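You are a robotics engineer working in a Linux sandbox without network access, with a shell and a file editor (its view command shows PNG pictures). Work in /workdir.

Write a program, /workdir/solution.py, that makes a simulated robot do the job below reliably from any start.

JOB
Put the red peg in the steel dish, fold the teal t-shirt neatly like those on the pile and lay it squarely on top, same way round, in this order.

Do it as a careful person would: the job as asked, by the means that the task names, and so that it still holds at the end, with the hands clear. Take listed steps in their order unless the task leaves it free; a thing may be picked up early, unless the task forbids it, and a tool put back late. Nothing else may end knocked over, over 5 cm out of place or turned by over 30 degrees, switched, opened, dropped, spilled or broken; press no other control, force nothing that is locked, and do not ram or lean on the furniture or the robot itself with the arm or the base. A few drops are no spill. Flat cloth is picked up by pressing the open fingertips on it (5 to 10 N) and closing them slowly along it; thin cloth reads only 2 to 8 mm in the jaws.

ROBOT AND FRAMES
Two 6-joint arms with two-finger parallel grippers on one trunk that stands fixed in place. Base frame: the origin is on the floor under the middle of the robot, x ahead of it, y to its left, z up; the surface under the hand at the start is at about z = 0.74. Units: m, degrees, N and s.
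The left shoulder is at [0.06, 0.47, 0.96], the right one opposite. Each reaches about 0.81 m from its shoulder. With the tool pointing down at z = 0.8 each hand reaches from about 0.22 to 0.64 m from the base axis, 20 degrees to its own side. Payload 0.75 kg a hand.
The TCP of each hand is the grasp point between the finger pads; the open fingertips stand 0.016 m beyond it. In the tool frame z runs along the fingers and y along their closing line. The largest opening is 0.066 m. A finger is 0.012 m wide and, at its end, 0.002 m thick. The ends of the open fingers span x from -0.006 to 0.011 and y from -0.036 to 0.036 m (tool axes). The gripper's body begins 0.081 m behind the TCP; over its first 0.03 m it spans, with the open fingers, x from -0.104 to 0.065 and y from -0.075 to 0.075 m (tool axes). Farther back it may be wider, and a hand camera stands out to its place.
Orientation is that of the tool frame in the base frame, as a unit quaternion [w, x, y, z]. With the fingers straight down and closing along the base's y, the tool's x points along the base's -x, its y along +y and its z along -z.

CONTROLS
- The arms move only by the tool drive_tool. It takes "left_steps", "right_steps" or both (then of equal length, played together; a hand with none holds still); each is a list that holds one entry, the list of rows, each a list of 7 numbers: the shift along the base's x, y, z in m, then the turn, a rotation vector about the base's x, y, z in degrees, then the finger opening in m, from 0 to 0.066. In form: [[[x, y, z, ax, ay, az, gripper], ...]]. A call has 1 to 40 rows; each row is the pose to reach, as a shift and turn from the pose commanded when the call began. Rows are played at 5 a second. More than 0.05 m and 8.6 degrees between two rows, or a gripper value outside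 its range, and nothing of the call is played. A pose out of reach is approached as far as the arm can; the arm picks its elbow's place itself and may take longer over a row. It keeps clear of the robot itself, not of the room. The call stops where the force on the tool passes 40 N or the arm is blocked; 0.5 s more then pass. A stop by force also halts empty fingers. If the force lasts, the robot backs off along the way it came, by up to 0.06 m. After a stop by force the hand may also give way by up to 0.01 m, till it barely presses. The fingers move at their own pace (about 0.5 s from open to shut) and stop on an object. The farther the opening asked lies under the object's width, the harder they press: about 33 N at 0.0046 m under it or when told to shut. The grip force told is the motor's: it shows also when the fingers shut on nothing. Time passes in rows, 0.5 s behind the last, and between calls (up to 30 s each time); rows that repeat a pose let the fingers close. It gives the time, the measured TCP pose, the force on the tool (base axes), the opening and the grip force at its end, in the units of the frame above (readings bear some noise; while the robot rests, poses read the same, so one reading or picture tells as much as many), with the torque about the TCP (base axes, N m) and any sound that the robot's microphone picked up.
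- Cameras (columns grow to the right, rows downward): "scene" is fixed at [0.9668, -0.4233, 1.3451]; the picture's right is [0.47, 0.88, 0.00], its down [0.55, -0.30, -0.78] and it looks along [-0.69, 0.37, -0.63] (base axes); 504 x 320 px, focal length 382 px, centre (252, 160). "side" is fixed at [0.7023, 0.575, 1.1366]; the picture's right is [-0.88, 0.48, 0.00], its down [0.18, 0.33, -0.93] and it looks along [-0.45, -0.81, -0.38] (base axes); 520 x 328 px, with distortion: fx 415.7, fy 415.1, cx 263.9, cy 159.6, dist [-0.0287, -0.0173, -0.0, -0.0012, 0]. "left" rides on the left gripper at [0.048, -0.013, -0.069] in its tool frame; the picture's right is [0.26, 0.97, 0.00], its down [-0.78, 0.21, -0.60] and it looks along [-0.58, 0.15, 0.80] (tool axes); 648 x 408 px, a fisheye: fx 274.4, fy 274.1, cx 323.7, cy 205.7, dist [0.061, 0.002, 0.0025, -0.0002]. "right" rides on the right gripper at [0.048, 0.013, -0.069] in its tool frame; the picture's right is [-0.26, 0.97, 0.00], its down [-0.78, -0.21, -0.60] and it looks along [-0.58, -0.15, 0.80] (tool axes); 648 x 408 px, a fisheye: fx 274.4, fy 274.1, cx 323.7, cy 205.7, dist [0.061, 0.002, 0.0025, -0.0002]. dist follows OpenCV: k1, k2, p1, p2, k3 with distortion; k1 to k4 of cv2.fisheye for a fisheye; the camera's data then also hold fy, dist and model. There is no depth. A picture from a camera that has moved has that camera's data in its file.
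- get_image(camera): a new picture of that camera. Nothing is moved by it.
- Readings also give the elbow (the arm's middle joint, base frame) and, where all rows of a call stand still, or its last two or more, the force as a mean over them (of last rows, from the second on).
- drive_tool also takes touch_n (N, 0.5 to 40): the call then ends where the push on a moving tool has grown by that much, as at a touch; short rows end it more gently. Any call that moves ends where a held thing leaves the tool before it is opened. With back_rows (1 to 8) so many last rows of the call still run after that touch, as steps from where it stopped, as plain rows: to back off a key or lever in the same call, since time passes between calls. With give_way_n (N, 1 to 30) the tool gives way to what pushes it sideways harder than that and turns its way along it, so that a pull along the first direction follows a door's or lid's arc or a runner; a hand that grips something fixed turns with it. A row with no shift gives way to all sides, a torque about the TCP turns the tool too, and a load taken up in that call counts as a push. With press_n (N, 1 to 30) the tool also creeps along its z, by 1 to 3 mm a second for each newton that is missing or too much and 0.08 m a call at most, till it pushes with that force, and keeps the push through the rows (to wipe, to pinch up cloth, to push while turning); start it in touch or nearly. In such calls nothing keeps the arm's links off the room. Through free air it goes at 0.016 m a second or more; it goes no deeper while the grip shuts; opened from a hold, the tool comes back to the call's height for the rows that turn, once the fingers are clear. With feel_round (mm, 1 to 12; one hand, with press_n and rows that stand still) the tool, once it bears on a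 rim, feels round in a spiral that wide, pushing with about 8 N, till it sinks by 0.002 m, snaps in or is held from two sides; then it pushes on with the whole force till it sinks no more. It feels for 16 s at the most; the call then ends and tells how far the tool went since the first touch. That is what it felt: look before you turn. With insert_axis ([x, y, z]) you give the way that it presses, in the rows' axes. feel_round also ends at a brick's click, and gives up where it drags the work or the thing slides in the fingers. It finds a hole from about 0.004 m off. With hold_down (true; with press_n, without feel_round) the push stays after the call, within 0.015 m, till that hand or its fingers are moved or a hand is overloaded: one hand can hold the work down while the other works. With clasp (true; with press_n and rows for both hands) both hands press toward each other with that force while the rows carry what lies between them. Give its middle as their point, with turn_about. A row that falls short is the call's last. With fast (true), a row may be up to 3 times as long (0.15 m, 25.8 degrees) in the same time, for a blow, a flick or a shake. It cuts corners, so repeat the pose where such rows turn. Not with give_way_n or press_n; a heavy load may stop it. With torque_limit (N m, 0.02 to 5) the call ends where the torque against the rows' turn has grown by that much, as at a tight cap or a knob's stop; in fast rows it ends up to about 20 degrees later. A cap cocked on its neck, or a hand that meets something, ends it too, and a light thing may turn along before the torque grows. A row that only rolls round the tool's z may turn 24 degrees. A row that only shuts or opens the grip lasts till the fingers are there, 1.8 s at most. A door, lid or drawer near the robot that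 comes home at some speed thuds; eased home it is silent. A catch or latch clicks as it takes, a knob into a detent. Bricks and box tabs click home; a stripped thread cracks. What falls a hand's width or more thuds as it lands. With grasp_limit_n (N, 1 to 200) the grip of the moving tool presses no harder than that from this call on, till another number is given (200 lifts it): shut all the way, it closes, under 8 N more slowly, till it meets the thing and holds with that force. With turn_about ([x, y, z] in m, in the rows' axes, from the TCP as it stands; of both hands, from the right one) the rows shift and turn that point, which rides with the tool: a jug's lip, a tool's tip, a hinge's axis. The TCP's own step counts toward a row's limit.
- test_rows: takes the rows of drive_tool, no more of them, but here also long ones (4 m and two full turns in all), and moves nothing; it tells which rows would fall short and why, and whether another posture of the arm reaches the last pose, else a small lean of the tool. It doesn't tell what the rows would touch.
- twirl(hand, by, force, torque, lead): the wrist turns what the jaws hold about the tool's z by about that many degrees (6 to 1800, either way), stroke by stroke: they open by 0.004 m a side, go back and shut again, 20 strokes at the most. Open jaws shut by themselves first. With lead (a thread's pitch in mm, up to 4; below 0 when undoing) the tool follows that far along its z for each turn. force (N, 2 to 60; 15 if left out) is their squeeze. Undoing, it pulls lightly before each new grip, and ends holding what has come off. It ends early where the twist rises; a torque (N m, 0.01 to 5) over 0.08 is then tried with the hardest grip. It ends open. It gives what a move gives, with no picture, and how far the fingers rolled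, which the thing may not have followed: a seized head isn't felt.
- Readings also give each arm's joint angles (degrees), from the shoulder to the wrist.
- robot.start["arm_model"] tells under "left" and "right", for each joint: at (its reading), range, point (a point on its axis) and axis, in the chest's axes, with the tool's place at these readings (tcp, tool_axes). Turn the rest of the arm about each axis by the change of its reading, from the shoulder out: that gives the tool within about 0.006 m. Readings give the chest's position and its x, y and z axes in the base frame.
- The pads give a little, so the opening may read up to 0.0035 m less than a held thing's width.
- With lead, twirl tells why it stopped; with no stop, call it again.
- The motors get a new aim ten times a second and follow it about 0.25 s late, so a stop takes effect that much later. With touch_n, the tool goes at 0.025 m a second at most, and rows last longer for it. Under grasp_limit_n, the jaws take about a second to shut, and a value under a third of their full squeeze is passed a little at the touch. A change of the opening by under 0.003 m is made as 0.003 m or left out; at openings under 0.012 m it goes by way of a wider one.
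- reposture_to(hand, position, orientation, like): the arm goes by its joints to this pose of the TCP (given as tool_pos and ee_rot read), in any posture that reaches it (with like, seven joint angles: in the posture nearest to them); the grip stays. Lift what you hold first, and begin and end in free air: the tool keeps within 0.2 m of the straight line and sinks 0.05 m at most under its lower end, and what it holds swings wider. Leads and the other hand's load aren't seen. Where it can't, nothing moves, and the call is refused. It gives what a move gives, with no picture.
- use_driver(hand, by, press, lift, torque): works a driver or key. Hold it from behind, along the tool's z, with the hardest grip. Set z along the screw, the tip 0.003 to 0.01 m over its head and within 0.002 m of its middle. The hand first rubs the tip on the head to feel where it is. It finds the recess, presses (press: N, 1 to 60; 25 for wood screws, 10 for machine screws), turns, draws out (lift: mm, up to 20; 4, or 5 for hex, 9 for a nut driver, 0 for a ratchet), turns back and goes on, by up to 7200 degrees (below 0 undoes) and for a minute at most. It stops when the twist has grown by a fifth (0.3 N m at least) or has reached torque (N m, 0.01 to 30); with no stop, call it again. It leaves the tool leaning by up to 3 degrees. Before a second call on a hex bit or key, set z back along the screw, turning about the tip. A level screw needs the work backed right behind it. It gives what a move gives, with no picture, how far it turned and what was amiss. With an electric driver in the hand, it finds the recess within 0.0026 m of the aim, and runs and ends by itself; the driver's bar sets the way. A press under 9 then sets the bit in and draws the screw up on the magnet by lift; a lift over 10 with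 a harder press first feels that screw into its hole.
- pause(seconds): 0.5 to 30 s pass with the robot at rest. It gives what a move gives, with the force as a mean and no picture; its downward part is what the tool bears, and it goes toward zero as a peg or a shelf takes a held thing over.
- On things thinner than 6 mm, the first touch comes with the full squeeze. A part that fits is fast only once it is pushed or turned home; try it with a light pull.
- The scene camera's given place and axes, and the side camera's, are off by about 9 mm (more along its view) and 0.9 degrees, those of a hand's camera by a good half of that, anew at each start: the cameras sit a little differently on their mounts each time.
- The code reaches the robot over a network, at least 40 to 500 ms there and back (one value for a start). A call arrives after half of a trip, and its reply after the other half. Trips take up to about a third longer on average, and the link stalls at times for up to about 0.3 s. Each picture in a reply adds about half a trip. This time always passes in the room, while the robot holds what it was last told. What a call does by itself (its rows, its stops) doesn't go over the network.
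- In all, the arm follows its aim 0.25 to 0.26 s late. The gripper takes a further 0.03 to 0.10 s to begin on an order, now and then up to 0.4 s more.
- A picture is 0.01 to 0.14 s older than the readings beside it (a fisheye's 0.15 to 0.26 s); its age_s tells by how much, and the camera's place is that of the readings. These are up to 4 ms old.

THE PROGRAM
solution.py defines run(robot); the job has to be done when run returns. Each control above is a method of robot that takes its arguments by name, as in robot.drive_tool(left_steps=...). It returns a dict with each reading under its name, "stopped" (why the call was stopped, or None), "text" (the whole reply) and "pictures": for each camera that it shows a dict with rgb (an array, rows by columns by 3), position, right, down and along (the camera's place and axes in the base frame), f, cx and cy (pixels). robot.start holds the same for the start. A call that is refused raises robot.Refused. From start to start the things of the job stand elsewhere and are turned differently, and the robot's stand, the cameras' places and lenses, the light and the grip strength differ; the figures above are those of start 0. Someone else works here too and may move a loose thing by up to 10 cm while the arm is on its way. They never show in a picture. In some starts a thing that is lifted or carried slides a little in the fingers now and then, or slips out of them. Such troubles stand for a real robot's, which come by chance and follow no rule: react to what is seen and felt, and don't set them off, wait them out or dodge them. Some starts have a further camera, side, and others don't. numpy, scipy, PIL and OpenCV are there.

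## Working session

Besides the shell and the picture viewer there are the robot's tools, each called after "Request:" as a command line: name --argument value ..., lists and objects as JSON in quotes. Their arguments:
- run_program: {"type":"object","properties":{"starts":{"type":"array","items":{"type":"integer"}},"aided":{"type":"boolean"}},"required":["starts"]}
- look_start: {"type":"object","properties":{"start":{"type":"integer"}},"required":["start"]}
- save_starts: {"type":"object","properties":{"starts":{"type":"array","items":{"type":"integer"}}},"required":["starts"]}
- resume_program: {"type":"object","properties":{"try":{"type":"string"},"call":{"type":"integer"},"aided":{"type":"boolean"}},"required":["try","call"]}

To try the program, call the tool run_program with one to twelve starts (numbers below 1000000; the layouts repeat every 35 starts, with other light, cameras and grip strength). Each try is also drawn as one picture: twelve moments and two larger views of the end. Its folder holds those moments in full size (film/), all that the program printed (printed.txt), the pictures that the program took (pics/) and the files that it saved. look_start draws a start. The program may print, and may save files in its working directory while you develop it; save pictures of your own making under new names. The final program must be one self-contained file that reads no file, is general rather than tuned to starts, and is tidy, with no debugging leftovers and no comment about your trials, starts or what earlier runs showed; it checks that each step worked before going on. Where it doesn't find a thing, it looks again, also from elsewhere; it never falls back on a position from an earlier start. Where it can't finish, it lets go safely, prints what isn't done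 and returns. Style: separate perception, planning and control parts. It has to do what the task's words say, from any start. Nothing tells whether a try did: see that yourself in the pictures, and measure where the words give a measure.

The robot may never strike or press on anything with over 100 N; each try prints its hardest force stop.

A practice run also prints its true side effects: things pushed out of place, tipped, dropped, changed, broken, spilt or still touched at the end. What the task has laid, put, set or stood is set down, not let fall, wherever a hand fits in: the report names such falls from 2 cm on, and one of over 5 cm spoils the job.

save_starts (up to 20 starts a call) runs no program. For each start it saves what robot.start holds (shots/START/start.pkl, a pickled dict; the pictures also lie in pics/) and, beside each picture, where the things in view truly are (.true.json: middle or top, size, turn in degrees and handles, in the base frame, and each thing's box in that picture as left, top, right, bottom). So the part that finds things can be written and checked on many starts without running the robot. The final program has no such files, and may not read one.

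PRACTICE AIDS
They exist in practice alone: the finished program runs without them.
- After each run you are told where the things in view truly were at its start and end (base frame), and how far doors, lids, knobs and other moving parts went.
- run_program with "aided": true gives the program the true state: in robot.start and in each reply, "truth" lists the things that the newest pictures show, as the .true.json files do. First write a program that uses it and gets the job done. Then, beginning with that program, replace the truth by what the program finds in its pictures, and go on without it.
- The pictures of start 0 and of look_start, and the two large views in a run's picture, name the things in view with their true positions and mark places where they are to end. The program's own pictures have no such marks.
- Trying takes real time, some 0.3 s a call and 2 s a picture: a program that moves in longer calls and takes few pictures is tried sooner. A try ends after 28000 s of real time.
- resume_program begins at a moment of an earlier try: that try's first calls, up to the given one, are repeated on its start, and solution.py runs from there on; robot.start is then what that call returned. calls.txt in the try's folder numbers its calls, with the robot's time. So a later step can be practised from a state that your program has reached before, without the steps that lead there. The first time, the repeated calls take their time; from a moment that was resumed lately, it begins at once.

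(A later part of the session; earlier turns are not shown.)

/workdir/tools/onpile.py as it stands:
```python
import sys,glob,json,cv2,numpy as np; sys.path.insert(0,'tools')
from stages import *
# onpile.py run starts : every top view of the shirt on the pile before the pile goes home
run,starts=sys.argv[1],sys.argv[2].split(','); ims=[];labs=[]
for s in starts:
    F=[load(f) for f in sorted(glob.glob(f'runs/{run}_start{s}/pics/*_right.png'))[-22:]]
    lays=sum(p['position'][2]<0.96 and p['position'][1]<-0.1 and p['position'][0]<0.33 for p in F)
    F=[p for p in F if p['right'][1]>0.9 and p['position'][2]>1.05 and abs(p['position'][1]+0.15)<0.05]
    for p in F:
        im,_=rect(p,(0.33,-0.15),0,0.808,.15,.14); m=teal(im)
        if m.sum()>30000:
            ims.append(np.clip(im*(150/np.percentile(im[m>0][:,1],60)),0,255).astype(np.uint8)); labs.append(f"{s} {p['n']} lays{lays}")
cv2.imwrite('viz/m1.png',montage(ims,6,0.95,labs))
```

View /workdir/viz/m1.png

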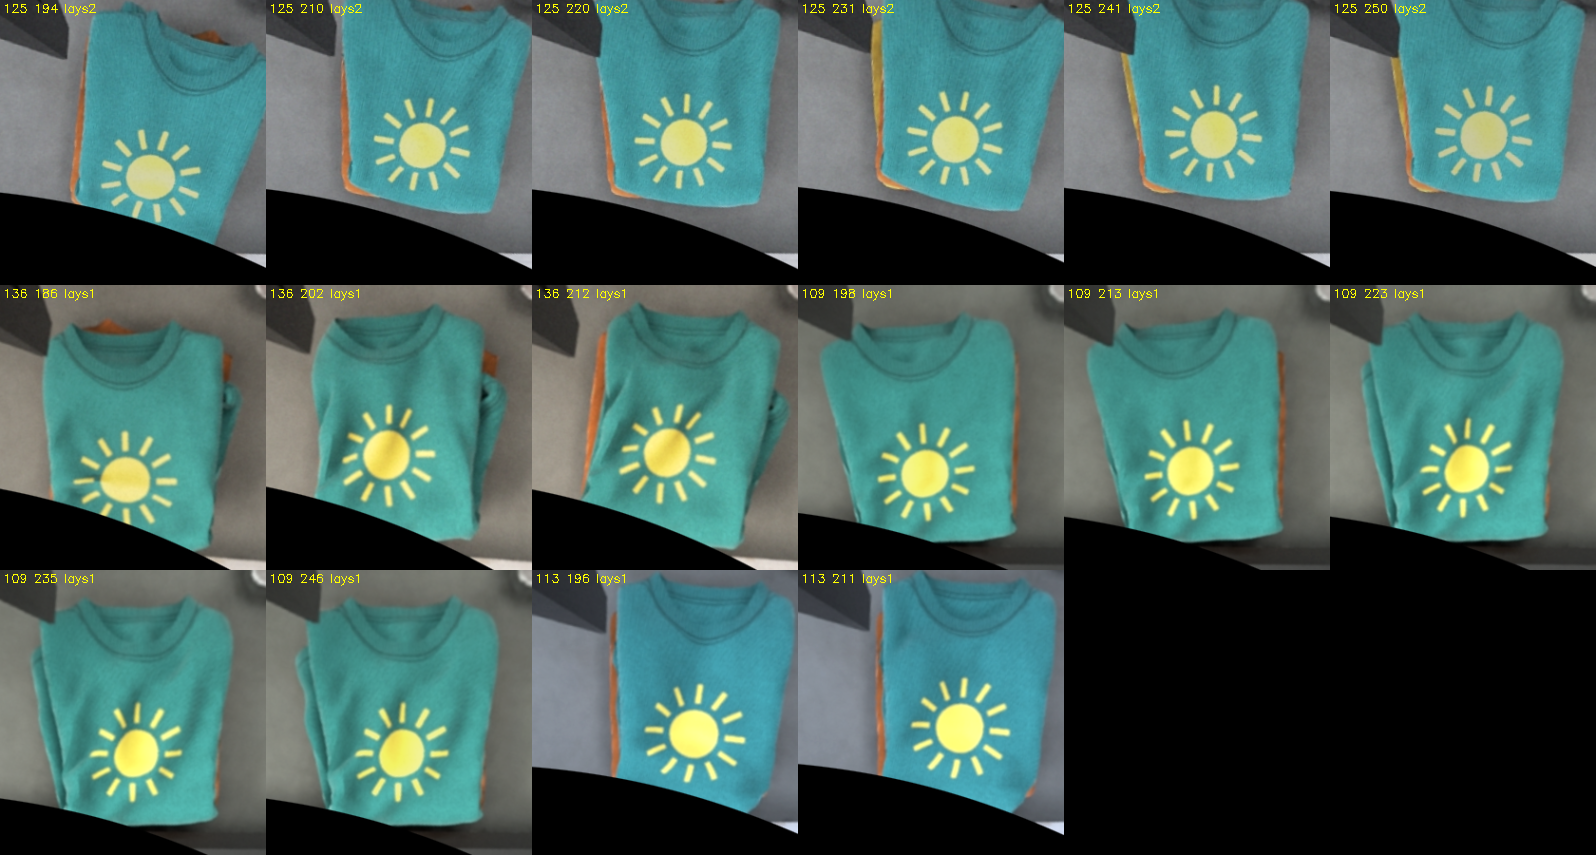

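```bash
cd /workdir && grep -n "^def \|^class \|^    def " solution.py
```

```text
21:class GiveUp(Exception):
33:def turn(rotation_vector):
37:def turn_between(start, end):
41:def heading(degrees):
45:def bearing(vector):
49:def wrap(degrees, period=360.0):
53:class Frame:
56:    def __init__(self, origin, angle):
62:    def __call__(self, s, t):
65:    def place(self, points):
68:    def local(self, points):
71:    def moved(self, s, t, angle=0.0, pivot=(0.0, 0.0)):
77:def rectangle(s0, s1, t0, t1):
81:def rounded_rectangle(length, width, radius):
87:def cut(polygon, start, end):
100:def outside_by(points, polygon):
111:class Chain:
116:    def __init__(self, start, hand):
125:    def forward(self, joints):
136:    def inverse(self, pose, joints):
154:def nudged(pose, change):
159:def raised(pose, height):
163:def blend(a, b, share):
187:class HandEye:
193:    def __init__(self):
197:    def error(self, jacobian):
202:class View:
205:    def __init__(self, picture, reading, jacobian, eye):
217:    def pose(self):
220:    def _bend(self, angle):
223:    def pixels_of_tool(self, points):
229:    def pixels(self, points):
233:    def tool_rays(self, pixels):
241:    def cast(self, tool_rays):
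247:    def clear(self):
263:    def teal(self):
267:    def red(self):
271:    def warm(self):
275:    def stack(self):
279:    def glints(self):
286:    def border(self, mask, count=300):
298:    def sample(self, image, points):
306:def on_level(lens, rays, z):
310:def lifted(points, z):
314:def find_mount(views):
342:class Plan:
345:    def __init__(self, frame=Frame((0, 0), 0), s=(0.1, 0.86), t=(-0.7, 0.6), cell=0.004):
350:    def votes(self, views, masks, z):
362:    def disc(self, radius):
365:    def stamp(self, polygon, angle, line=0.0):
377:    def best(self, scores_at, angles):
387:    def best_match(self, votes, polygon, angles):
394:def mean_under(kernel, grid):
398:def plan_round(spot, reach, cell):
402:def misses(view, rays, frame, polygon, height=0.0, base=TABLE):
410:def fit(errors, spreads, widths=(12, 4, 1.5)):
422:def calibrate(views, eyes):
429:    def adopt(x):
434:    def errors(x):
442:class Garment:
449:    def __init__(self, frame, scale, folds=None):
453:    def but(self, frame=None, **folds):
456:    def folded(self, width, length):
460:    def centred(self):
468:    def width(self):
472:    def folded_length(self):
476:    def middle(self):
481:    def thickness(self):
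485:    def outline(self):
494:def align(views, guess, near=None, reach=0.03, slack=0.015, base=TABLE, radius=0.1, swivel=2):
506:    def adopt(x):
510:    def errors(x):
521:def search(views, guess, angles=range(-30, 31, 3)):
529:def find_drawn(views, strip, drawn):
548:def find_peg(views, pile, near=None, floor=TABLE):
572:def find_dish(views, near=None):
583:def lies_in(peg, dish):
588:class Pile:
591:    def __init__(self, shirt, top, covered=False):
594:    def at(self, middle):
599:def seams(views, frame, z):
611:def find_pile(views, scale, known=None):
634:    def adopt(x):
638:    def errors(x):
649:def overhang(view, pile, side=-1):
658:def find_flares(view, pile):
663:def find_collar(views, pile):
679:def misfit(views, pile):
702:def overreach(hand, pose):
709:def meets_base(pose):
716:def tip_pose(spot, height, axes, opening):
722:def tool_axes(yaw, tilt=0.0, lean=0.0):
727:def hand_pose(spot, height, yaw, tilt=0.0, lean=0.0, opening=OPEN):
731:def reaching_pose(hand, spot, height, axes, opening=0.0):
751:def look_pose(hand, spot, yaw=0.0, height=0.3, opening=OPEN):
761:def wrist_roll(hand, pose):
767:def free_path(hand, start, end):
775:def against_drift(hand, path):
787:def slide_paths(start, end, spots, yaws, height, splay=0.0):
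800:def spots_abreast(shirt, direction):
808:def push_path(pile, goal, tilts, room):
821:def drawn_back(pose, distance):
826:def arch(start, end, rise, heights):
834:def descent(start, end, heights, sag):
842:def release_path(hand, pose, direction, opening, comb=0.03):
852:def collar_miss(pile, nape):
857:def stroke_path(pile, start, change, height, opening):
864:def smoothing_path(pile, nape, side, height):
871:def centring_path(pile, nape, height):
880:def pat_path(pile, hand, flare, deeper):
888:def part(paths, first, last=None):
898:class EdgeGrip:
901:    def __init__(self, hand, frame, pinch, deeper):
908:    def axes(self, tilt, lean, twist=0.0):
912:    def at_edge(self, height, shut=0.0):
916:    def carry(self, points, leans, twists=0.0, tilts=None):
924:class SideFold:
933:    def __init__(self, shirt, name, width):
942:    def over(self, grips):
951:class WaistFold:
956:    def __init__(self, shirt, length):
965:    def _taut(self, grip):
968:    def _top(self, grip):
971:    def up(self, grips):
975:    def over(self, grips, frame):
987:class Laying:
998:    def __init__(self, shirt, pile):
1014:    def take(self, grips, tips):
1023:    def _carry(self, points, leans, twists, rolls=0.0):
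1029:    def up(self):
1032:    def across(self):
1036:    def lowered(self, margin):
1040:    def down(self):
1044:    def back_up(self):
1048:    def steer(self, miss):
1058:class Arm:
1068:    def __init__(self, hand, start):
1075:    def read(self, reply):
1085:    def pose(self):
1089:    def tip(self):
1093:    def stay(self, opening):
1098:    def command_for(self, pose):
1106:    def rows_for(self, poses):
1119:    def learn(self, share):
1125:    def note_press(self):
1132:class Rig:
1135:    def __init__(self, robot):
1139:    def __getitem__(self, hand):
1142:    def _note(self, reply):
1147:    def view(self, hand, reply=None):
1152:    def go(self, poses):
1156:    def look(self, poses):
1161:    def move(self, paths, step=0.043, twist=8.0, trust=0.6, **options):
1185:    def progress(self, paths):
1190:    def follow(self, paths, holding=False, **options):
1204:    def trace(self, paths, count, **options):
1209:    def skim(self, hand, path, lift):
1217:    def press_along(self, paths, force=7.0):
1224:    def rise(self, hands, height, opening=None):
1229:    def holds(self, hand, least=0.0008):
1233:    def let_go(self):
1268:class Job:
1269:    def __init__(self, robot):
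1275:    def do(self):
1295:    def get_bearings(self):
1322:    def look_for(self, name, find, near=None, yaw=-80):
1334:    def see_peg(self, views, near=None):
1337:    def put_peg_in_dish(self):
1346:    def pick_peg(self):
1368:    def set_peg_down(self, held_at):
1378:    def peg_is_in_dish(self, near):
1385:    def check_peg(self):
1393:    def find_shirt(self, swing=0.0, least=0.45):
1411:    def slide(self, goal, spots, yaws, splay=0.0):
1424:    def bring(self, goal, spots, yaws, tolerance):
1434:    def pinch(self, pinches, least):
1457:    def open_and_rise(self, hands):
1461:    def lift(self, paths, earlier=None, **options):
1472:    def release(self, direction, opening):
1477:    def fold_shirt(self):
1488:    def fold_left(self):
1492:    def fold_right(self):
1496:    def fold_side(self, name):
1509:    def fold_waist(self):
1530:    def turn_bundle(self):
1546:    def look_at_pile(self):
1556:    def push_pile(self, hand, goal, tilts):
1577:    def fetch_pile(self):
1587:    def return_pile(self, home):
1606:    def lay_on_pile(self):
1618:    def square_up(self, pile):
1646:    def touch_up(self, hand, path, step=0.015):
1655:    def carry_over(self):
1682:    def draw_onto_pile(self, laying):
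1692:def run(robot):
```

```bash
cd /workdir && python3 tools/onpile.py 033 104,107,108,110,122,128,134,135; sed -n 645,700p solution.py; sed -n 805,825p solution.py; sed -n 850,887p solution.py; sed -n 985,1056p solution.py; sed -n 1183,1232p solution.py; sed -n 1544,1700p solution.py
```

```text
    quality = np.mean(1 / (1 + (errors(x) / (8 if covered else 3)) ** 2))
    return adopt(x) if quality > 0.4 else None


def overhang(view, pile, side=-1):
    """By how far the shirt on the pile stands out over its left (1) or right (-1) edge, near the collar; or None."""
    plan = Plan(pile.shirt.middle, (0.03, 0.085), (-0.15, 0.15), 0.002)
    teal, seen = view.sample(view.teal(), lifted(plan.points, pile.top + 0.008))
    out = side * plan.local[..., 1]
    edge = [row[hit].max() for row, hit in zip(out, teal & seen & (out > 0.04)) if hit.any()]
    return np.median(edge) - pile.shirt.width / 2 if edge else None


def find_flares(view, pile):
    """By how far the shirt on the pile stands out on each hand's side."""
    return {hand: (overhang(view, pile, SIDE[hand]) or 0.0) - ROUNDING for hand in HANDS}


def find_collar(views, pile):
    """Where the nape of the shirt on the pile lies from the pile's middle, by the collar's dark seams; or None."""
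    middle = pile.shirt.middle
    plan = Plan(middle, (-0.02, 0.17), (-0.13, 0.13), 0.0013)
    points, found = lifted(plan.points, pile.top + 0.012), []
    for view in views:
        light = cv2.GaussianBlur(np.log(view.sample(view.colour[..., 1], points)[0] + 10), (0, 0), 0.8)
        cloth = cv2.erode(np.logical_and(*view.sample(view.teal(), points)).astype(np.uint8), plan.disc(0.004))
        dark = np.minimum(cv2.morphologyEx(light, cv2.MORPH_BLACKHAT, plan.disc(0.005)), 0.12) * cloth
        nape, score = plan.best(lambda angle: mean_under(plan.stamp(COLLAR, angle, 0.004), dark),
                                middle.angle + np.arange(-12, 13, 4))
        if score * cloth.sum() > 1.8 * dark.sum():
            found.append(middle.local(nape.origin))
    return np.mean(found, 0) if found else None


def misfit(views, pile):
    """By how far the edges and the size of the shirt on the pile differ from the pile's own, at most."""
    shirt, quality = align(views, pile.shirt, base=pile.top - 0.01)
    outline = pile.shirt.middle.local(shirt.frame.place(shirt.outline))
    half = np.array([pile.shirt.folded_length, pile.shirt.width]) / 2 + ROUNDING
    edges = np.array([outline.max(0), -outline.min(0)]) - half
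    loose = list(find_flares(views[0], pile).values())
    return np.abs(np.r_[edges.ravel(), edges.sum(0), loose]).max() if quality > 0.3 else np.inf

# ======================================================================================
# Planning
# ======================================================================================

SHOULDERS = {"left": np.array([0.06, 0.47, 0.96]), "right": np.array([0.06, -0.47, 0.96])}
# The arm's links, its elbow's lowest place from the shoulder (out, up) and the front edge of the base (x, z).
FOREARM, STRETCH, HAND_LENGTH = 0.299, 0.58, 0.194
LOW_ELBOW = (0.284, 0.115)
BASE_EDGE = (0.168, 0.905)
COLUMN_ROOM = 0.175
GRIPPER_BODY = np.array([(x, side * y, z) for x, y in ((-0.104, 0.04), (-0.03, 0.075), (0.065, 0.075))
                         for side in (-1, 1) for z in (-0.081, -0.111)])

    return {hand: shirt.frame.local(shirt.middle.origin) + SIDE[hand] * arm for hand in HANDS}


def push_path(pile, goal, tilts, room):
    """Where the open fingers come down beside a pile, and their path that takes it sideways to a goal."""
    start = pile.shirt.middle
    side = np.sign(start.local(goal.origin)[1])
    contact = -side * (pile.shirt.width / 2 + 0.010)
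    shares = np.linspace(0, 1, 2 + int(np.linalg.norm(goal.origin - start.origin) / 0.016))
    frames = [start.moved(*start.local(goal.origin) * share, wrap(goal.angle - start.angle) * share) for share in shares]
    # The fingertips stay close to the table, or they ride up the lowest shirt's rounded edge.
    path = [hand_pose(frame(0, contact), 0.0, frame.angle + 90 * side, np.interp(i, (0, 5), tilts))
            for i, frame in enumerate(frames)]
    return drawn_back(path[0], 0.01 + room), path


def drawn_back(pose, distance):
    """A pose moved level, away from where its camera faces."""
    return pose._replace(tcp=pose.tcp + distance * np.r_[heading(bearing(pose.axes[:, 0])), 0])




def collar_miss(pile, nape):
    """How far the nape of the shirt on the pile is from its place."""
    return np.array([pile.shirt.folded_length / 2 - 0.005, 0]) - nape


def stroke_path(pile, start, change, height, opening):
    """A light stroke of the right fingertips on the pile, from a spot by a shift and a turn, all in the pile's frame."""
    frames = [pile.shirt.middle.moved(*start).moved(*share * np.array(change)) for share in np.linspace(0, 1, 6)]
    return [reaching_pose("right", frame.origin, pile.top - TABLE + height, tool_axes(frame.angle), opening)
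            for frame in frames]


def smoothing_path(pile, nape, side, height):
    """A stroke toward one shoulder, which draws out the slack that a pinch leaves near the fold."""
    forward, aside = collar_miss(pile, nape)
    length = np.clip(forward + 0.014 - 0.25 * side * aside, 0.004, 0.024)
    return stroke_path(pile, nape * [1, 0.8] + [-0.055, 0.05 * side], (length, 0, 0), height, 0.04)


def centring_path(pile, nape, height):
    """A stroke below the collar, which draws it to its place on the pile."""
    # The cloth follows the fingers only in part, and is drawn on, not pushed into creases.
    forward, aside = np.clip(1.3 * collar_miss(pile, nape) - [0.005, 0], (-0.012, -0.045), (0.03, 0.045))
    # The side that the collar has strayed to lies slack, and is drawn out by a swing about the other side's far corner.
    swing = (min(forward + 0.3 * abs(aside), 0.03), aside, 280 * aside)
    return stroke_path(pile, nape * [1, 0.8] - [0.05, 0], swing, height, 0.058)


def pat_path(pile, hand, flare, deeper):
    """The open fingers' way up and in against a side that stands out by flare near the collar, and back."""
    middle, side, inmost = pile.shirt.middle, SIDE[hand], (0.004 - deeper, 0.009 + deeper / 4)
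    places = ((flare + 0.028, -0.012), (0.016, -0.002), (0.006, 0.008), inmost, inmost, (0.035, inmost[1]))
    return [reaching_pose(hand, middle(0.055, side * (pile.shirt.width / 2 + out)), pile.top - TABLE + up,
                          tool_axes(middle.angle - 90 * side, 26), 0.05) for out, up in places]




class Laying:
    """The lifting of the folded shirt by its fold till it hangs, and its way onto the pile with the other face up.

    The hanging end is let down in front of the pile and drawn over its edge. A skew (degrees) of the
    line between the hands steers that end sideways.
    """

    BITE, APART, LEAN, ROLL = 0.04, 0.052, -10, -2.5
    TILTS = {"left": -32, "right": 22}
    FIRST_SKEW = -1.0

    def __init__(self, shirt, pile):
        self.shirt, self.goal, self.inward = shirt, pile.shirt.middle, shirt.frame.angle
        self.twist = wrap(self.goal.angle + 180 - self.inward)
        self.length, self.level = shirt.folded_length - self.BITE, pile.top - TABLE + 0.008
        self.high, self.dip = self.level + self.length + 0.055, self.level + self.length - 0.035
        self.middle = np.interp(np.mean(shirt.folds["waist"]) + 0.05, (0, shirt.length),
                                (shirt.folds["left"] + shirt.folds["right"]) / 2)
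        self.pinches, self.approach = {}, {}
        for hand, tilt in self.TILTS.items():
            t = self.middle - SIDE[hand] * self.APART
            point = (np.interp(t, (-0.1, 0.1), shirt.folds["waist"]), t)
            self.pinches[hand] = Pinch(point, 0, -1, self.BITE, tilt, sweep=0.02)
            self.approach[hand] = hand_pose(shirt.frame(*point), 0.17, self.inward - 90, tilt)
        self.skew = self.FIRST_SKEW
        self.grips = self.centre = self.half = self.apex = self.start = self.end = None

    def take(self, grips, tips):
        """Plan on from the grips and from where the fingertips have come to be."""
        self.grips, self.centre = grips, (tips["left"] + tips["right"])[:2] / 2
        self.half = np.linalg.norm(tips["left"][:2] - self.centre) + 0.005
        self.apex = self.centre + 0.05 * self.shirt.frame.along
        aside = self.middle - self.shirt.frame.local(self.centre)[1]
        self.end = self.goal(self.BITE - self.shirt.folded_length / 2 - 0.008, aside / 2 - 0.002)
        self.start = self.end + (self.length + 0.03) * self.goal.along

    def _carry(self, points, leans, twists, rolls=0.0):
        """Paths that take the middle between the hands through points; a positive roll lifts the left hand."""
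        turns, slopes = (np.linspace(*np.broadcast_to(pair, 2), len(points)) for pair in (twists, rolls))
        arms = self.half * np.c_[heading(self.inward - 90 + turns).T, np.radians(slopes)]
        return {hand: grip.carry(points + SIDE[hand] * arms, leans, twists) for hand, grip in self.grips.items()}

    def up(self):
        return self._carry(descent(self.apex, self.centre, (self.high, 0.015), 0.7)[::-1], (0, self.LEAN / 2), 0)

    def across(self):
        return self._carry(lifted(np.linspace(self.apex, self.start, 9), self.high),
                           (self.LEAN / 2, self.LEAN), (0, self.twist), (0, self.skew + self.ROLL))

    def lowered(self, margin):
        return self._carry(lifted(np.array([self.start] * 2), self.dip + margin),
                           self.LEAN, self.twist, self.skew + self.ROLL)

    def down(self):
        return self._carry(descent(self.start, self.end, (self.dip, self.level + 0.025), 0.3),
                           (self.LEAN, 0), (self.twist, self.twist + self.skew), (self.skew + self.ROLL, 0))

    def back_up(self):
        return self._carry(descent(self.start, self.end, (self.high, self.level + 0.03), 0.0)[::-1],
                           (0, self.LEAN), self.twist, (0, self.skew + self.ROLL))

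    def steer(self, miss):
        """Make up for how far the collar's end has come to lie to the right."""
        self.skew = np.clip(self.skew + 330 * miss, -12, 12)


# ======================================================================================
# Control
# ======================================================================================

        return True

    def progress(self, paths):
        """The index of the poses that the hands are nearest to."""
        return int(np.argmin(sum(np.linalg.norm([pose.tcp - self[hand].pose.tcp for pose in path], axis=1)
                                 for hand, path in paths.items())))

    def follow(self, paths, holding=False, **options):
        """Like move, but goes on after a stop. With holding, it ends with False where a hand comes to be empty."""
        for skip in (0, 1, 1, 1, 1):
            through = self.move(paths, **options)
            if holding and not all(self.holds(hand) for hand in paths):
                return False
            if through:
                return True
            first = self.progress(paths) + skip
            paths = {hand: path[first:] or path[-1:] for hand, path in paths.items()}
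        if any(np.linalg.norm(self[hand].pose.tcp - path[-1].tcp) > 0.04 for hand, path in paths.items()):
            raise GiveUp("an arm does not get through")
        return True

    def trace(self, paths, count, **options):
        """Follow paths so many poses a call, so that each call makes up for what the one before has missed."""
        for first in range(0, len(next(iter(paths.values()))), count):
            self.follow(part(paths, first, first + count), **options)

    def skim(self, hand, path, lift):
        """Follow a path close over the table; each time that the fingers jam on it, go on a little higher."""
        while path and lift < 0.014:
            if self.move({hand: [raised(pose, lift) for pose in path[:5]]}, trust=0.3):
                path = path[5:]
            else:
                path, lift = path[self.progress({hand: path}):], lift + 0.002

    def press_along(self, paths, force=7.0):
        """Come down to the paths' first poses, then follow the paths with a steady push."""
        self.move({hand: raised(path[0], 0.012) for hand, path in paths.items()})
        self.move({hand: path[0] for hand, path in paths.items()}, step=0.01, trust=0.0)
        return self.move({hand: [path[0]] + against_drift(hand, [path[0]] * 3 + path) for hand, path in paths.items()},
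                         press_n=force)

    def rise(self, hands, height, opening=None):
        """Lift hands straight up, with the same opening or another."""
        aims = {hand: self[hand].aim if opening is None else self[hand].aim._replace(opening=opening) for hand in hands}
        self.follow({hand: [raised(aim, height)] for hand, aim in aims.items()}, step=0.03, trust=0.9)

    def holds(self, hand, least=0.0008):
        """Whether the fingers are told to shut and something keeps them so far apart."""
        return self[hand].aim.opening < 0.001 and least < self[hand].reading.opening < 0.025

    # ---- The pile ----

    def look_at_pile(self):
        self.rig.go({"left": look_pose("left", (0.34, 0.24), -60, 0.25)})
        middle = self.pile.shirt.middle.origin
        for spot, yaw in (((middle + [0.03, 0], 0), (middle + [0.03, -0.03], 60)) + LOOKOUTS):
            found = find_pile(self.rig.look({"right": look_pose("right", spot, yaw, 0.32)}), self.shirt.scale, self.pile)
            if found:
                self.pile = found
                return
        raise GiveUp("the pile is not seen")

    def push_pile(self, hand, goal, tilts):
        """Push the pile sideways by its lowest shirt."""
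        rig = self.rig
        for room in (0.0, 0.02, 0.04):
            approach, path = push_path(self.pile, goal, tilts, room)
            rig.go({hand: raised(approach, 0.12)})
            if not rig.move({hand: raised(approach, 0.025)}, step=0.03):
                continue
            if not rig.move({hand: approach}, step=0.012, trust=0.0):
                # Something low stands close behind the pile: slant down between the two.
                rig.move({hand: drawn_back(path[0], -0.004)}, step=0.008, trust=0.0)
                path = path[1:]
            short = rig[hand].pose.tcp[2] - approach.tcp[2]
            if short < 0.012:
                # Where the fingers have met the table, the path is raised so that they do not scrape.
                rig.skim(hand, path, np.clip(short + (0.002 if rig[hand].force[2] > 12 else 0), 0, 0.005))
                rig.move({hand: drawn_back(rig[hand].aim, 0.01)})
                self.pile = self.pile.at(goal)
                break
        rig.rise([hand], 0.13)

    def fetch_pile(self):
        """Bring the pile to where the left hand reaches it too."""
        goal = Frame(FOR_LAYING, self.pile.shirt.middle.angle)
        for _ in range(3):
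            self.push_pile("right", goal, (20, 25))
            self.look_at_pile()
            if self.pile.shirt.middle.origin[1] > goal.origin[1] - 0.02:
                return
        raise GiveUp("the pile does not slide within reach")

    def return_pile(self, home):
        """Push the pile back, with the left hand till the right one gets behind it, and no nearer than that one reaches."""
        home = Frame(np.maximum(home.origin, [0.305, -np.inf]), home.angle)
        if not self.pile.covered:
            self.look_at_pile()
        for _ in range(4):
            middle = self.pile.shirt.middle
            if np.linalg.norm((middle.origin - home.origin) / [0.04, 0.022]) < 1:
                del self.to_do["pile"]
                return
            if middle.origin[1] > -0.19:
                share = (-0.21 - middle.origin[1]) / (home.origin[1] - middle.origin[1])
                self.rig.go({"right": look_pose("right", middle.origin + [0.03, -0.1])})
                self.push_pile("left", Frame(middle.origin + share * (home.origin - middle.origin), middle.angle), (38, 38))
                self.rig.go({"left": look_pose("left", (0.34, 0.24), -60, 0.25)})
            self.push_pile("right", home, (27, 36) if middle.origin[1] > home.origin[1] else (20, 25))
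            self.look_at_pile()
        raise GiveUp("the pile does not slide back")

    def lay_on_pile(self):
        for _ in range(3):
            if self.carry_over():
                break
            self.find_shirt(least=0.35)
            self.turn_bundle()
        else:
            raise GiveUp("the folded t-shirt does not stay in the fingers")
        bare, self.pile = self.pile, Pile(self.pile.shirt, self.pile.top + 0.015, covered=True)
        if self.square_up(bare):
            del self.to_do["lay"]

    def square_up(self, pile):
        """Smooth the shirt on the pile, stroke its collar into place and pat in its sides; tells whether it lies well."""
        rig, middle = self.rig, pile.shirt.middle
        left_clear = {"left": look_pose("left", middle.origin + [0.03, 0.3], 30, 0.2)}
        rig.go(left_clear)
        smoothed, strokes, pats, height, before = False, 5, list(PATS), 0.016, None
        while True:
            views = [rig.look({"right": look_pose("right", middle.origin + [0.02, 0], yaw, 0.32)})[0] for yaw in (70, 0)]
            nape, flares = find_collar(views, pile), find_flares(views[0], pile)
            if nape is None:
                return False
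            (forward, aside), hand = collar_miss(pile, nape), max(flares, key=flares.get)
            if not smoothed:
                for side in SIDE.values():
                    self.touch_up("right", smoothing_path(pile, nape, side, height))
                smoothed = True
            elif strokes and (forward > 0.011 or abs(aside) > 0.013):
                if before is not None and np.linalg.norm(nape - before) < 0.006:
                    height -= 0.003
                self.touch_up("right", centring_path(pile, nape, height))
                strokes, before = strokes - 1, nape
            elif pats and flares[hand] > pats[0][0]:
                self.touch_up(hand, pat_path(pile, hand, flares[hand], pats.pop(0)[1]), 0.008)
                rig.go(left_clear)
                before = None
            else:
                return max(misfit(views, pile), abs(aside)) < 0.025

    def touch_up(self, hand, path, step=0.015):
        """Come down gently to a path at the shirt on the pile, follow it and rise."""
        rig = self.rig
        rig.go({hand: raised(path[0], 0.07)})
        rig.move({hand: raised(path[0], 0.025)})
        if rig.move({hand: path[0]}, step=0.01, trust=0.0):
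            rig.move({hand: path}, step=step, trust=0.0)
        rig.rise([hand], 0.07)

    def carry_over(self):
        """Take the folded shirt from the table to the pile; gives False, with the shirt on the table, if that fails."""
        rig = self.rig
        views = rig.look({"left": look_pose("left", self.shirt.middle.origin + [0.02, 0.05], -60, 0.25),
                          "right": look_pose("right", self.pile.shirt.middle.origin + [0.03, -0.03], 60, 0.3)})
        shirt, quality = align(views[:1], self.shirt, slack=0.006)
        if quality < 0.35:
            return False
        self.shirt = shirt
        laying = Laying(shirt, self.pile)
        rig.go(laying.approach)
        grips = self.pinch(laying.pinches, 0.004)
        if not grips:
            return False
        laying.take(grips, {hand: rig[hand].tip for hand in HANDS})
        if not self.lift(laying.up(), step=0.03, trust=0.9):
            return False
        if not self.lift(laying.across(), laying.up(), step=0.02, trust=0.9):
            return False
        miss = self.draw_onto_pile(laying)
        if abs(miss) > 0.012 and all(map(rig.holds, HANDS)):
            laying.steer(miss)
            rig.follow(laying.back_up(), step=0.03, trust=0.9)
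            self.draw_onto_pile(laying)
        self.release(-laying.goal.along, 0.024)
        return True

    def draw_onto_pile(self, laying):
        """Lay the hanging shirt down without letting go; gives how far to the right its collar's end is seen to lie."""
        rig = self.rig
        for margin in (0.045, 0.02):
            rig.follow(laying.lowered(margin), step=0.015, trust=0.9)
        rig.trace(laying.down(), 7, step=0.02)
        out = overhang(rig.view("right"), self.pile)
        return out or 0.0


def run(robot):
    job = Job(robot)
    try:
        job.do()
    except (GiveUp, robot.Refused, ValueError) as reason:
        print(f"Stopped: {reason}.")
        with suppress(robot.Refused):
            job.rig.let_go()
    print("Not done: " + "; ".join(job.to_do.values()) + "." if job.to_do else "Done.")
```

View /workdir/viz/m1.png

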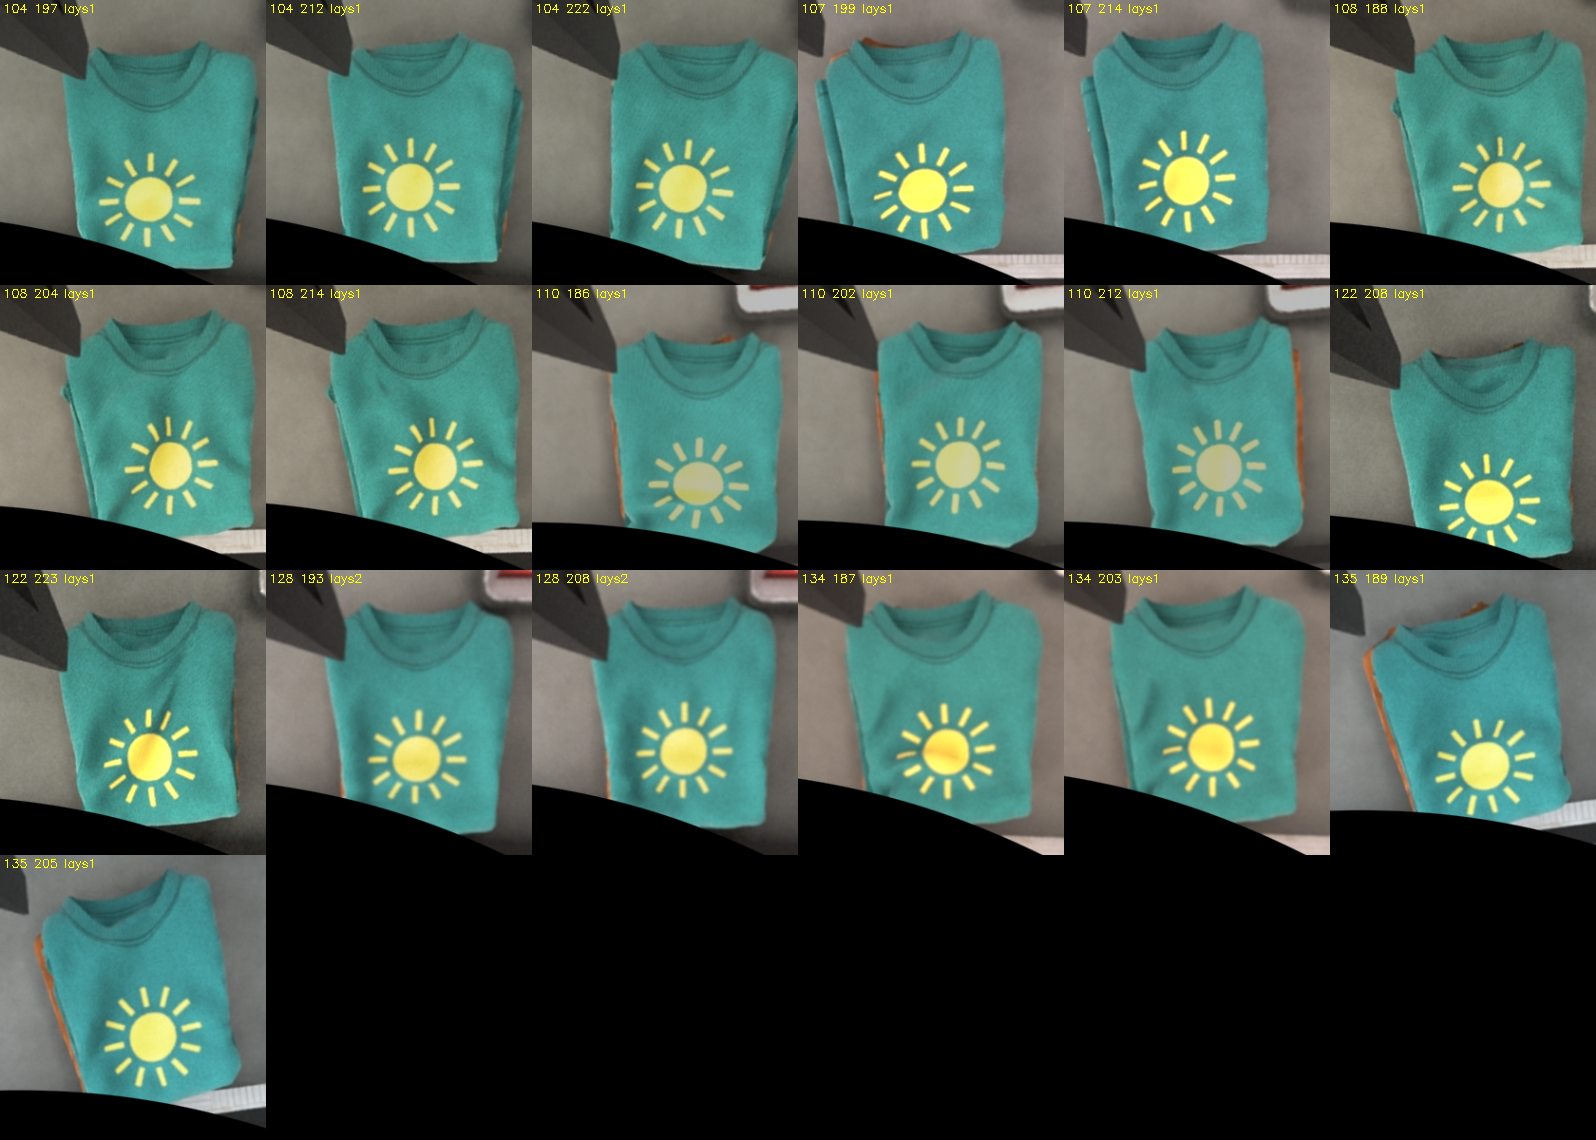

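```bash
cd /workdir && diff final_v4.py final_v5.py; cat tools/onpile.py; cat tools/edges.py
```

```text
857,859c857,872
< def stroke_path(pile, nape, height):
<     """A light stroke of the open fingertips below the collar, which draws it to its place on the pile."""
<     start = pile.shirt.middle.moved(nape[0] - 0.05, 0.8 * nape[1])
---
> def stroke_path(pile, start, change, height, opening):
>     """A light stroke of the right fingertips on the pile, from a spot by a shift and a turn, all in the pile's frame."""
>     frames = [pile.shirt.middle.moved(*start).moved(*share * np.array(change)) for share in np.linspace(0, 1, 6)]
>     return [reaching_pose("right", frame.origin, pile.top - TABLE + height, tool_axes(frame.angle), opening)
>             for frame in frames]
> 
> 
> def smoothing_path(pile, nape, side, height):
>     """A stroke toward one shoulder, which draws out the slack that a pinch leaves near the fold."""
>     forward, aside = collar_miss(pile, nape)
>     length = np.clip(forward + 0.014 - 0.25 * side * aside, 0.004, 0.024)
>     return stroke_path(pile, nape * [1, 0.8] + [-0.055, 0.05 * side], (length, 0, 0), height, 0.04)
> 
> 
> def centring_path(pile, nape, height):
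>     """A stroke below the collar, which draws it to its place on the pile."""
863,866c876,877
<     swing = np.array([min(forward + 0.3 * abs(aside), 0.03), aside, 280 * aside])
<     frames = [start.moved(*share * swing) for share in np.linspace(0, 1, 6)]
<     return [reaching_pose("right", frame.origin, pile.top - TABLE + height, tool_axes(frame.angle), 0.058)
<             for frame in frames]
---
>     swing = (min(forward + 0.3 * abs(aside), 0.03), aside, 280 * aside)
>     return stroke_path(pile, nape * [1, 0.8] - [0.05, 0], swing, height, 0.058)
869c880
< def pat_path(pile, hand, flare):
---
> def pat_path(pile, hand, flare, deeper):
871,872c882,883
<     middle, side = pile.shirt.middle, SIDE[hand]
<     places = ((flare + 0.028, -0.012), (0.016, -0.002), (0.006, 0.008), (0.006, 0.008), (0.035, 0.008))
---
>     middle, side, inmost = pile.shirt.middle, SIDE[hand], (0.004 - deeper, 0.009 + deeper / 4)
>     places = ((flare + 0.028, -0.012), (0.016, -0.002), (0.006, 0.008), inmost, inmost, (0.035, inmost[1]))
1009c1020
<         self.end = self.goal(self.BITE - self.shirt.folded_length / 2 - 0.004, aside / 2 - 0.003)
---
>         self.end = self.goal(self.BITE - self.shirt.folded_length / 2 - 0.008, aside / 2 - 0.002)
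1252a1264,1265
> # The pats that a side of the shirt on the pile may get: from what flare on, and how much deeper than the first.
> PATS = ((0.011, 0.0), (0.013, 0.007), (0.016, 0.012))
1606c1619
<         """Stroke the collar to its place and pat in a side that stands out; tells whether the shirt lies well."""
---
>         """Smooth the shirt on the pile, stroke its collar into place and pat in its sides; tells whether it lies well."""
1610c1623
<         strokes, pats, height, before = 5, 3, 0.016, None
---
>         smoothed, strokes, pats, height, before = False, 5, list(PATS), 0.016, None
1617c1630,1634
<             if strokes and (forward > 0.011 or abs(aside) > 0.013):
---
>             if not smoothed:
>                 for side in SIDE.values():
>                     self.touch_up("right", smoothing_path(pile, nape, side, height))
>                 smoothed = True
>             elif strokes and (forward > 0.011 or abs(aside) > 0.013):
1620c1637
<                 self.touch_up("right", stroke_path(pile, nape, height))
---
>                 self.touch_up("right", centring_path(pile, nape, height))
1622,1623c1639,1640
<             elif pats and flares[hand] > 0.011:
<                 self.touch_up(hand, pat_path(pile, hand, flares[hand]), 0.008)
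---
>             elif pats and flares[hand] > pats[0][0]:
>                 self.touch_up(hand, pat_path(pile, hand, flares[hand], pats.pop(0)[1]), 0.008)
1625c1642
<                 pats, before = pats - 1, None
---
>                 before = None
import sys,glob,json,cv2,numpy as np; sys.path.insert(0,'tools')
from stages import *
# onpile.py run starts : every top view of the shirt on the pile before the pile goes home
run,starts=sys.argv[1],sys.argv[2].split(','); ims=[];labs=[]
for s in starts:
    F=[load(f) for f in sorted(glob.glob(f'runs/{run}_start{s}/pics/*_right.png'))[-22:]]
    lays=sum(p['position'][2]<0.96 and p['position'][1]<-0.1 and p['position'][0]<0.33 for p in F)
    F=[p for p in F if p['right'][1]>0.9 and p['position'][2]>1.05 and abs(p['position'][1]+0.15)<0.05]
    for p in F:
        im,_=rect(p,(0.33,-0.15),0,0.808,.15,.14); m=teal(im)
        if m.sum()>30000:
            ims.append(np.clip(im*(150/np.percentile(im[m>0][:,1],60)),0,255).astype(np.uint8)); labs.append(f"{s} {p['n']} lays{lays}")
cv2.imwrite('viz/m1.png',montage(ims,6,0.95,labs))
import sys,glob,json,cv2,numpy as np; sys.path.insert(0,'tools')
from geo import project; from montage import montage
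# edges.py run starts : the shirt's outline against the bare pile's, from two pictures taken at nearly the same pose
run,starts=sys.argv[1],sys.argv[2].split(','); ims=[];labs=[]
def load(f):
    p=json.load(open(f[:-3]+'json')); p={k:np.array(v) if isinstance(v,list) else v for k,v in p.items()}; p['bgr']=cv2.imread(f); return p
def rect(p,c,a,z):
    S,T=np.meshgrid(np.arange(.16,-.16,-.001),np.arange(.15,-.15,-.001),indexing='ij')
    P=np.stack([c[0]+S*np.cos(a)-T*np.sin(a),c[1]+S*np.sin(a)+T*np.cos(a),np.full_like(S,z)],-1)
    uv=project(p,P.reshape(-1,3)); uv=(uv[0] if isinstance(uv,tuple) else uv).reshape(*S.shape,2).astype(np.float32)
    return cv2.remap(p['bgr'],uv[...,0],uv[...,1],cv2.INTER_LINEAR)
def masks(im):
    b,g,r=np.moveaxis(cv2.GaussianBlur(im.astype(np.float32),(0,0),1),-1,0)
    big=lambda m:max(cv2.findContours(cv2.morphologyEx(m.astype(np.uint8),cv2.MORPH_OPEN,np.ones((3,3))),0,1)[0],key=cv2.contourArea,default=np.zeros((1,1,2),np.int32))
    return big((np.minimum(g,b)-r)/(g+12)>0.2),big((r-b>0.33*(r+12)))
for s in starts:
    F=[load(f) for f in sorted(glob.glob(f'runs/{run}_start{s}/pics/*_right.png'))[-22:]]
    F=[p for p in F if p['right'][1]>0.9 and p['position'][2]>1.05 and abs(p['position'][1]+0.15)<0.05]
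    A=[[cv2.contourArea(c) for c in masks(rect(p,(0.33,-0.15),0,0.8))] for p in F]
    bare=[p for p,a in zip(F,A) if a[1]>30000][-1]; done=[p for p,a in zip(F,A) if a[0]>30000][-1]
    c,a=np.array([0.33,-0.15]),0
    for _ in range(3):
        (u,v),(w,h),r=cv2.minAreaRect(masks(rect(bare,c,a,0.792))[1]); r=(r+45)%90-45
        ds,dt=(160-v)/1e3,(150-u)/1e3; c=c+[ds*np.cos(a)-dt*np.sin(a),ds*np.sin(a)+dt*np.cos(a)]; a-=np.radians(r)
    P=masks(rect(bare,c,a,0.792))[1]; im=rect(done,c,a,0.808); C=masks(im)[0]
    ext=lambda c:np.array([160-c[:,0,1].min(),c[:,0,1].max()-160,150-c[:,0,0].min(),c[:,0,0].max()-150])
    e,q=ext(C),ext(P); print(s,'front back left right (mm beyond the pile):',e-q,'size',e[:2].sum(),e[2:].sum(),'pile',q[:2].sum(),q[2:].sum())
    im=np.clip(im*(150/np.percentile(im[80:240,80:220,1],60)),0,255).astype(np.uint8); cv2.drawContours(im,[P],0,(0,0,255),1); ims.append(im); labs.append(s)
cv2.imwrite('viz/m1.png',montage(ims,4,1.2,labs))
```

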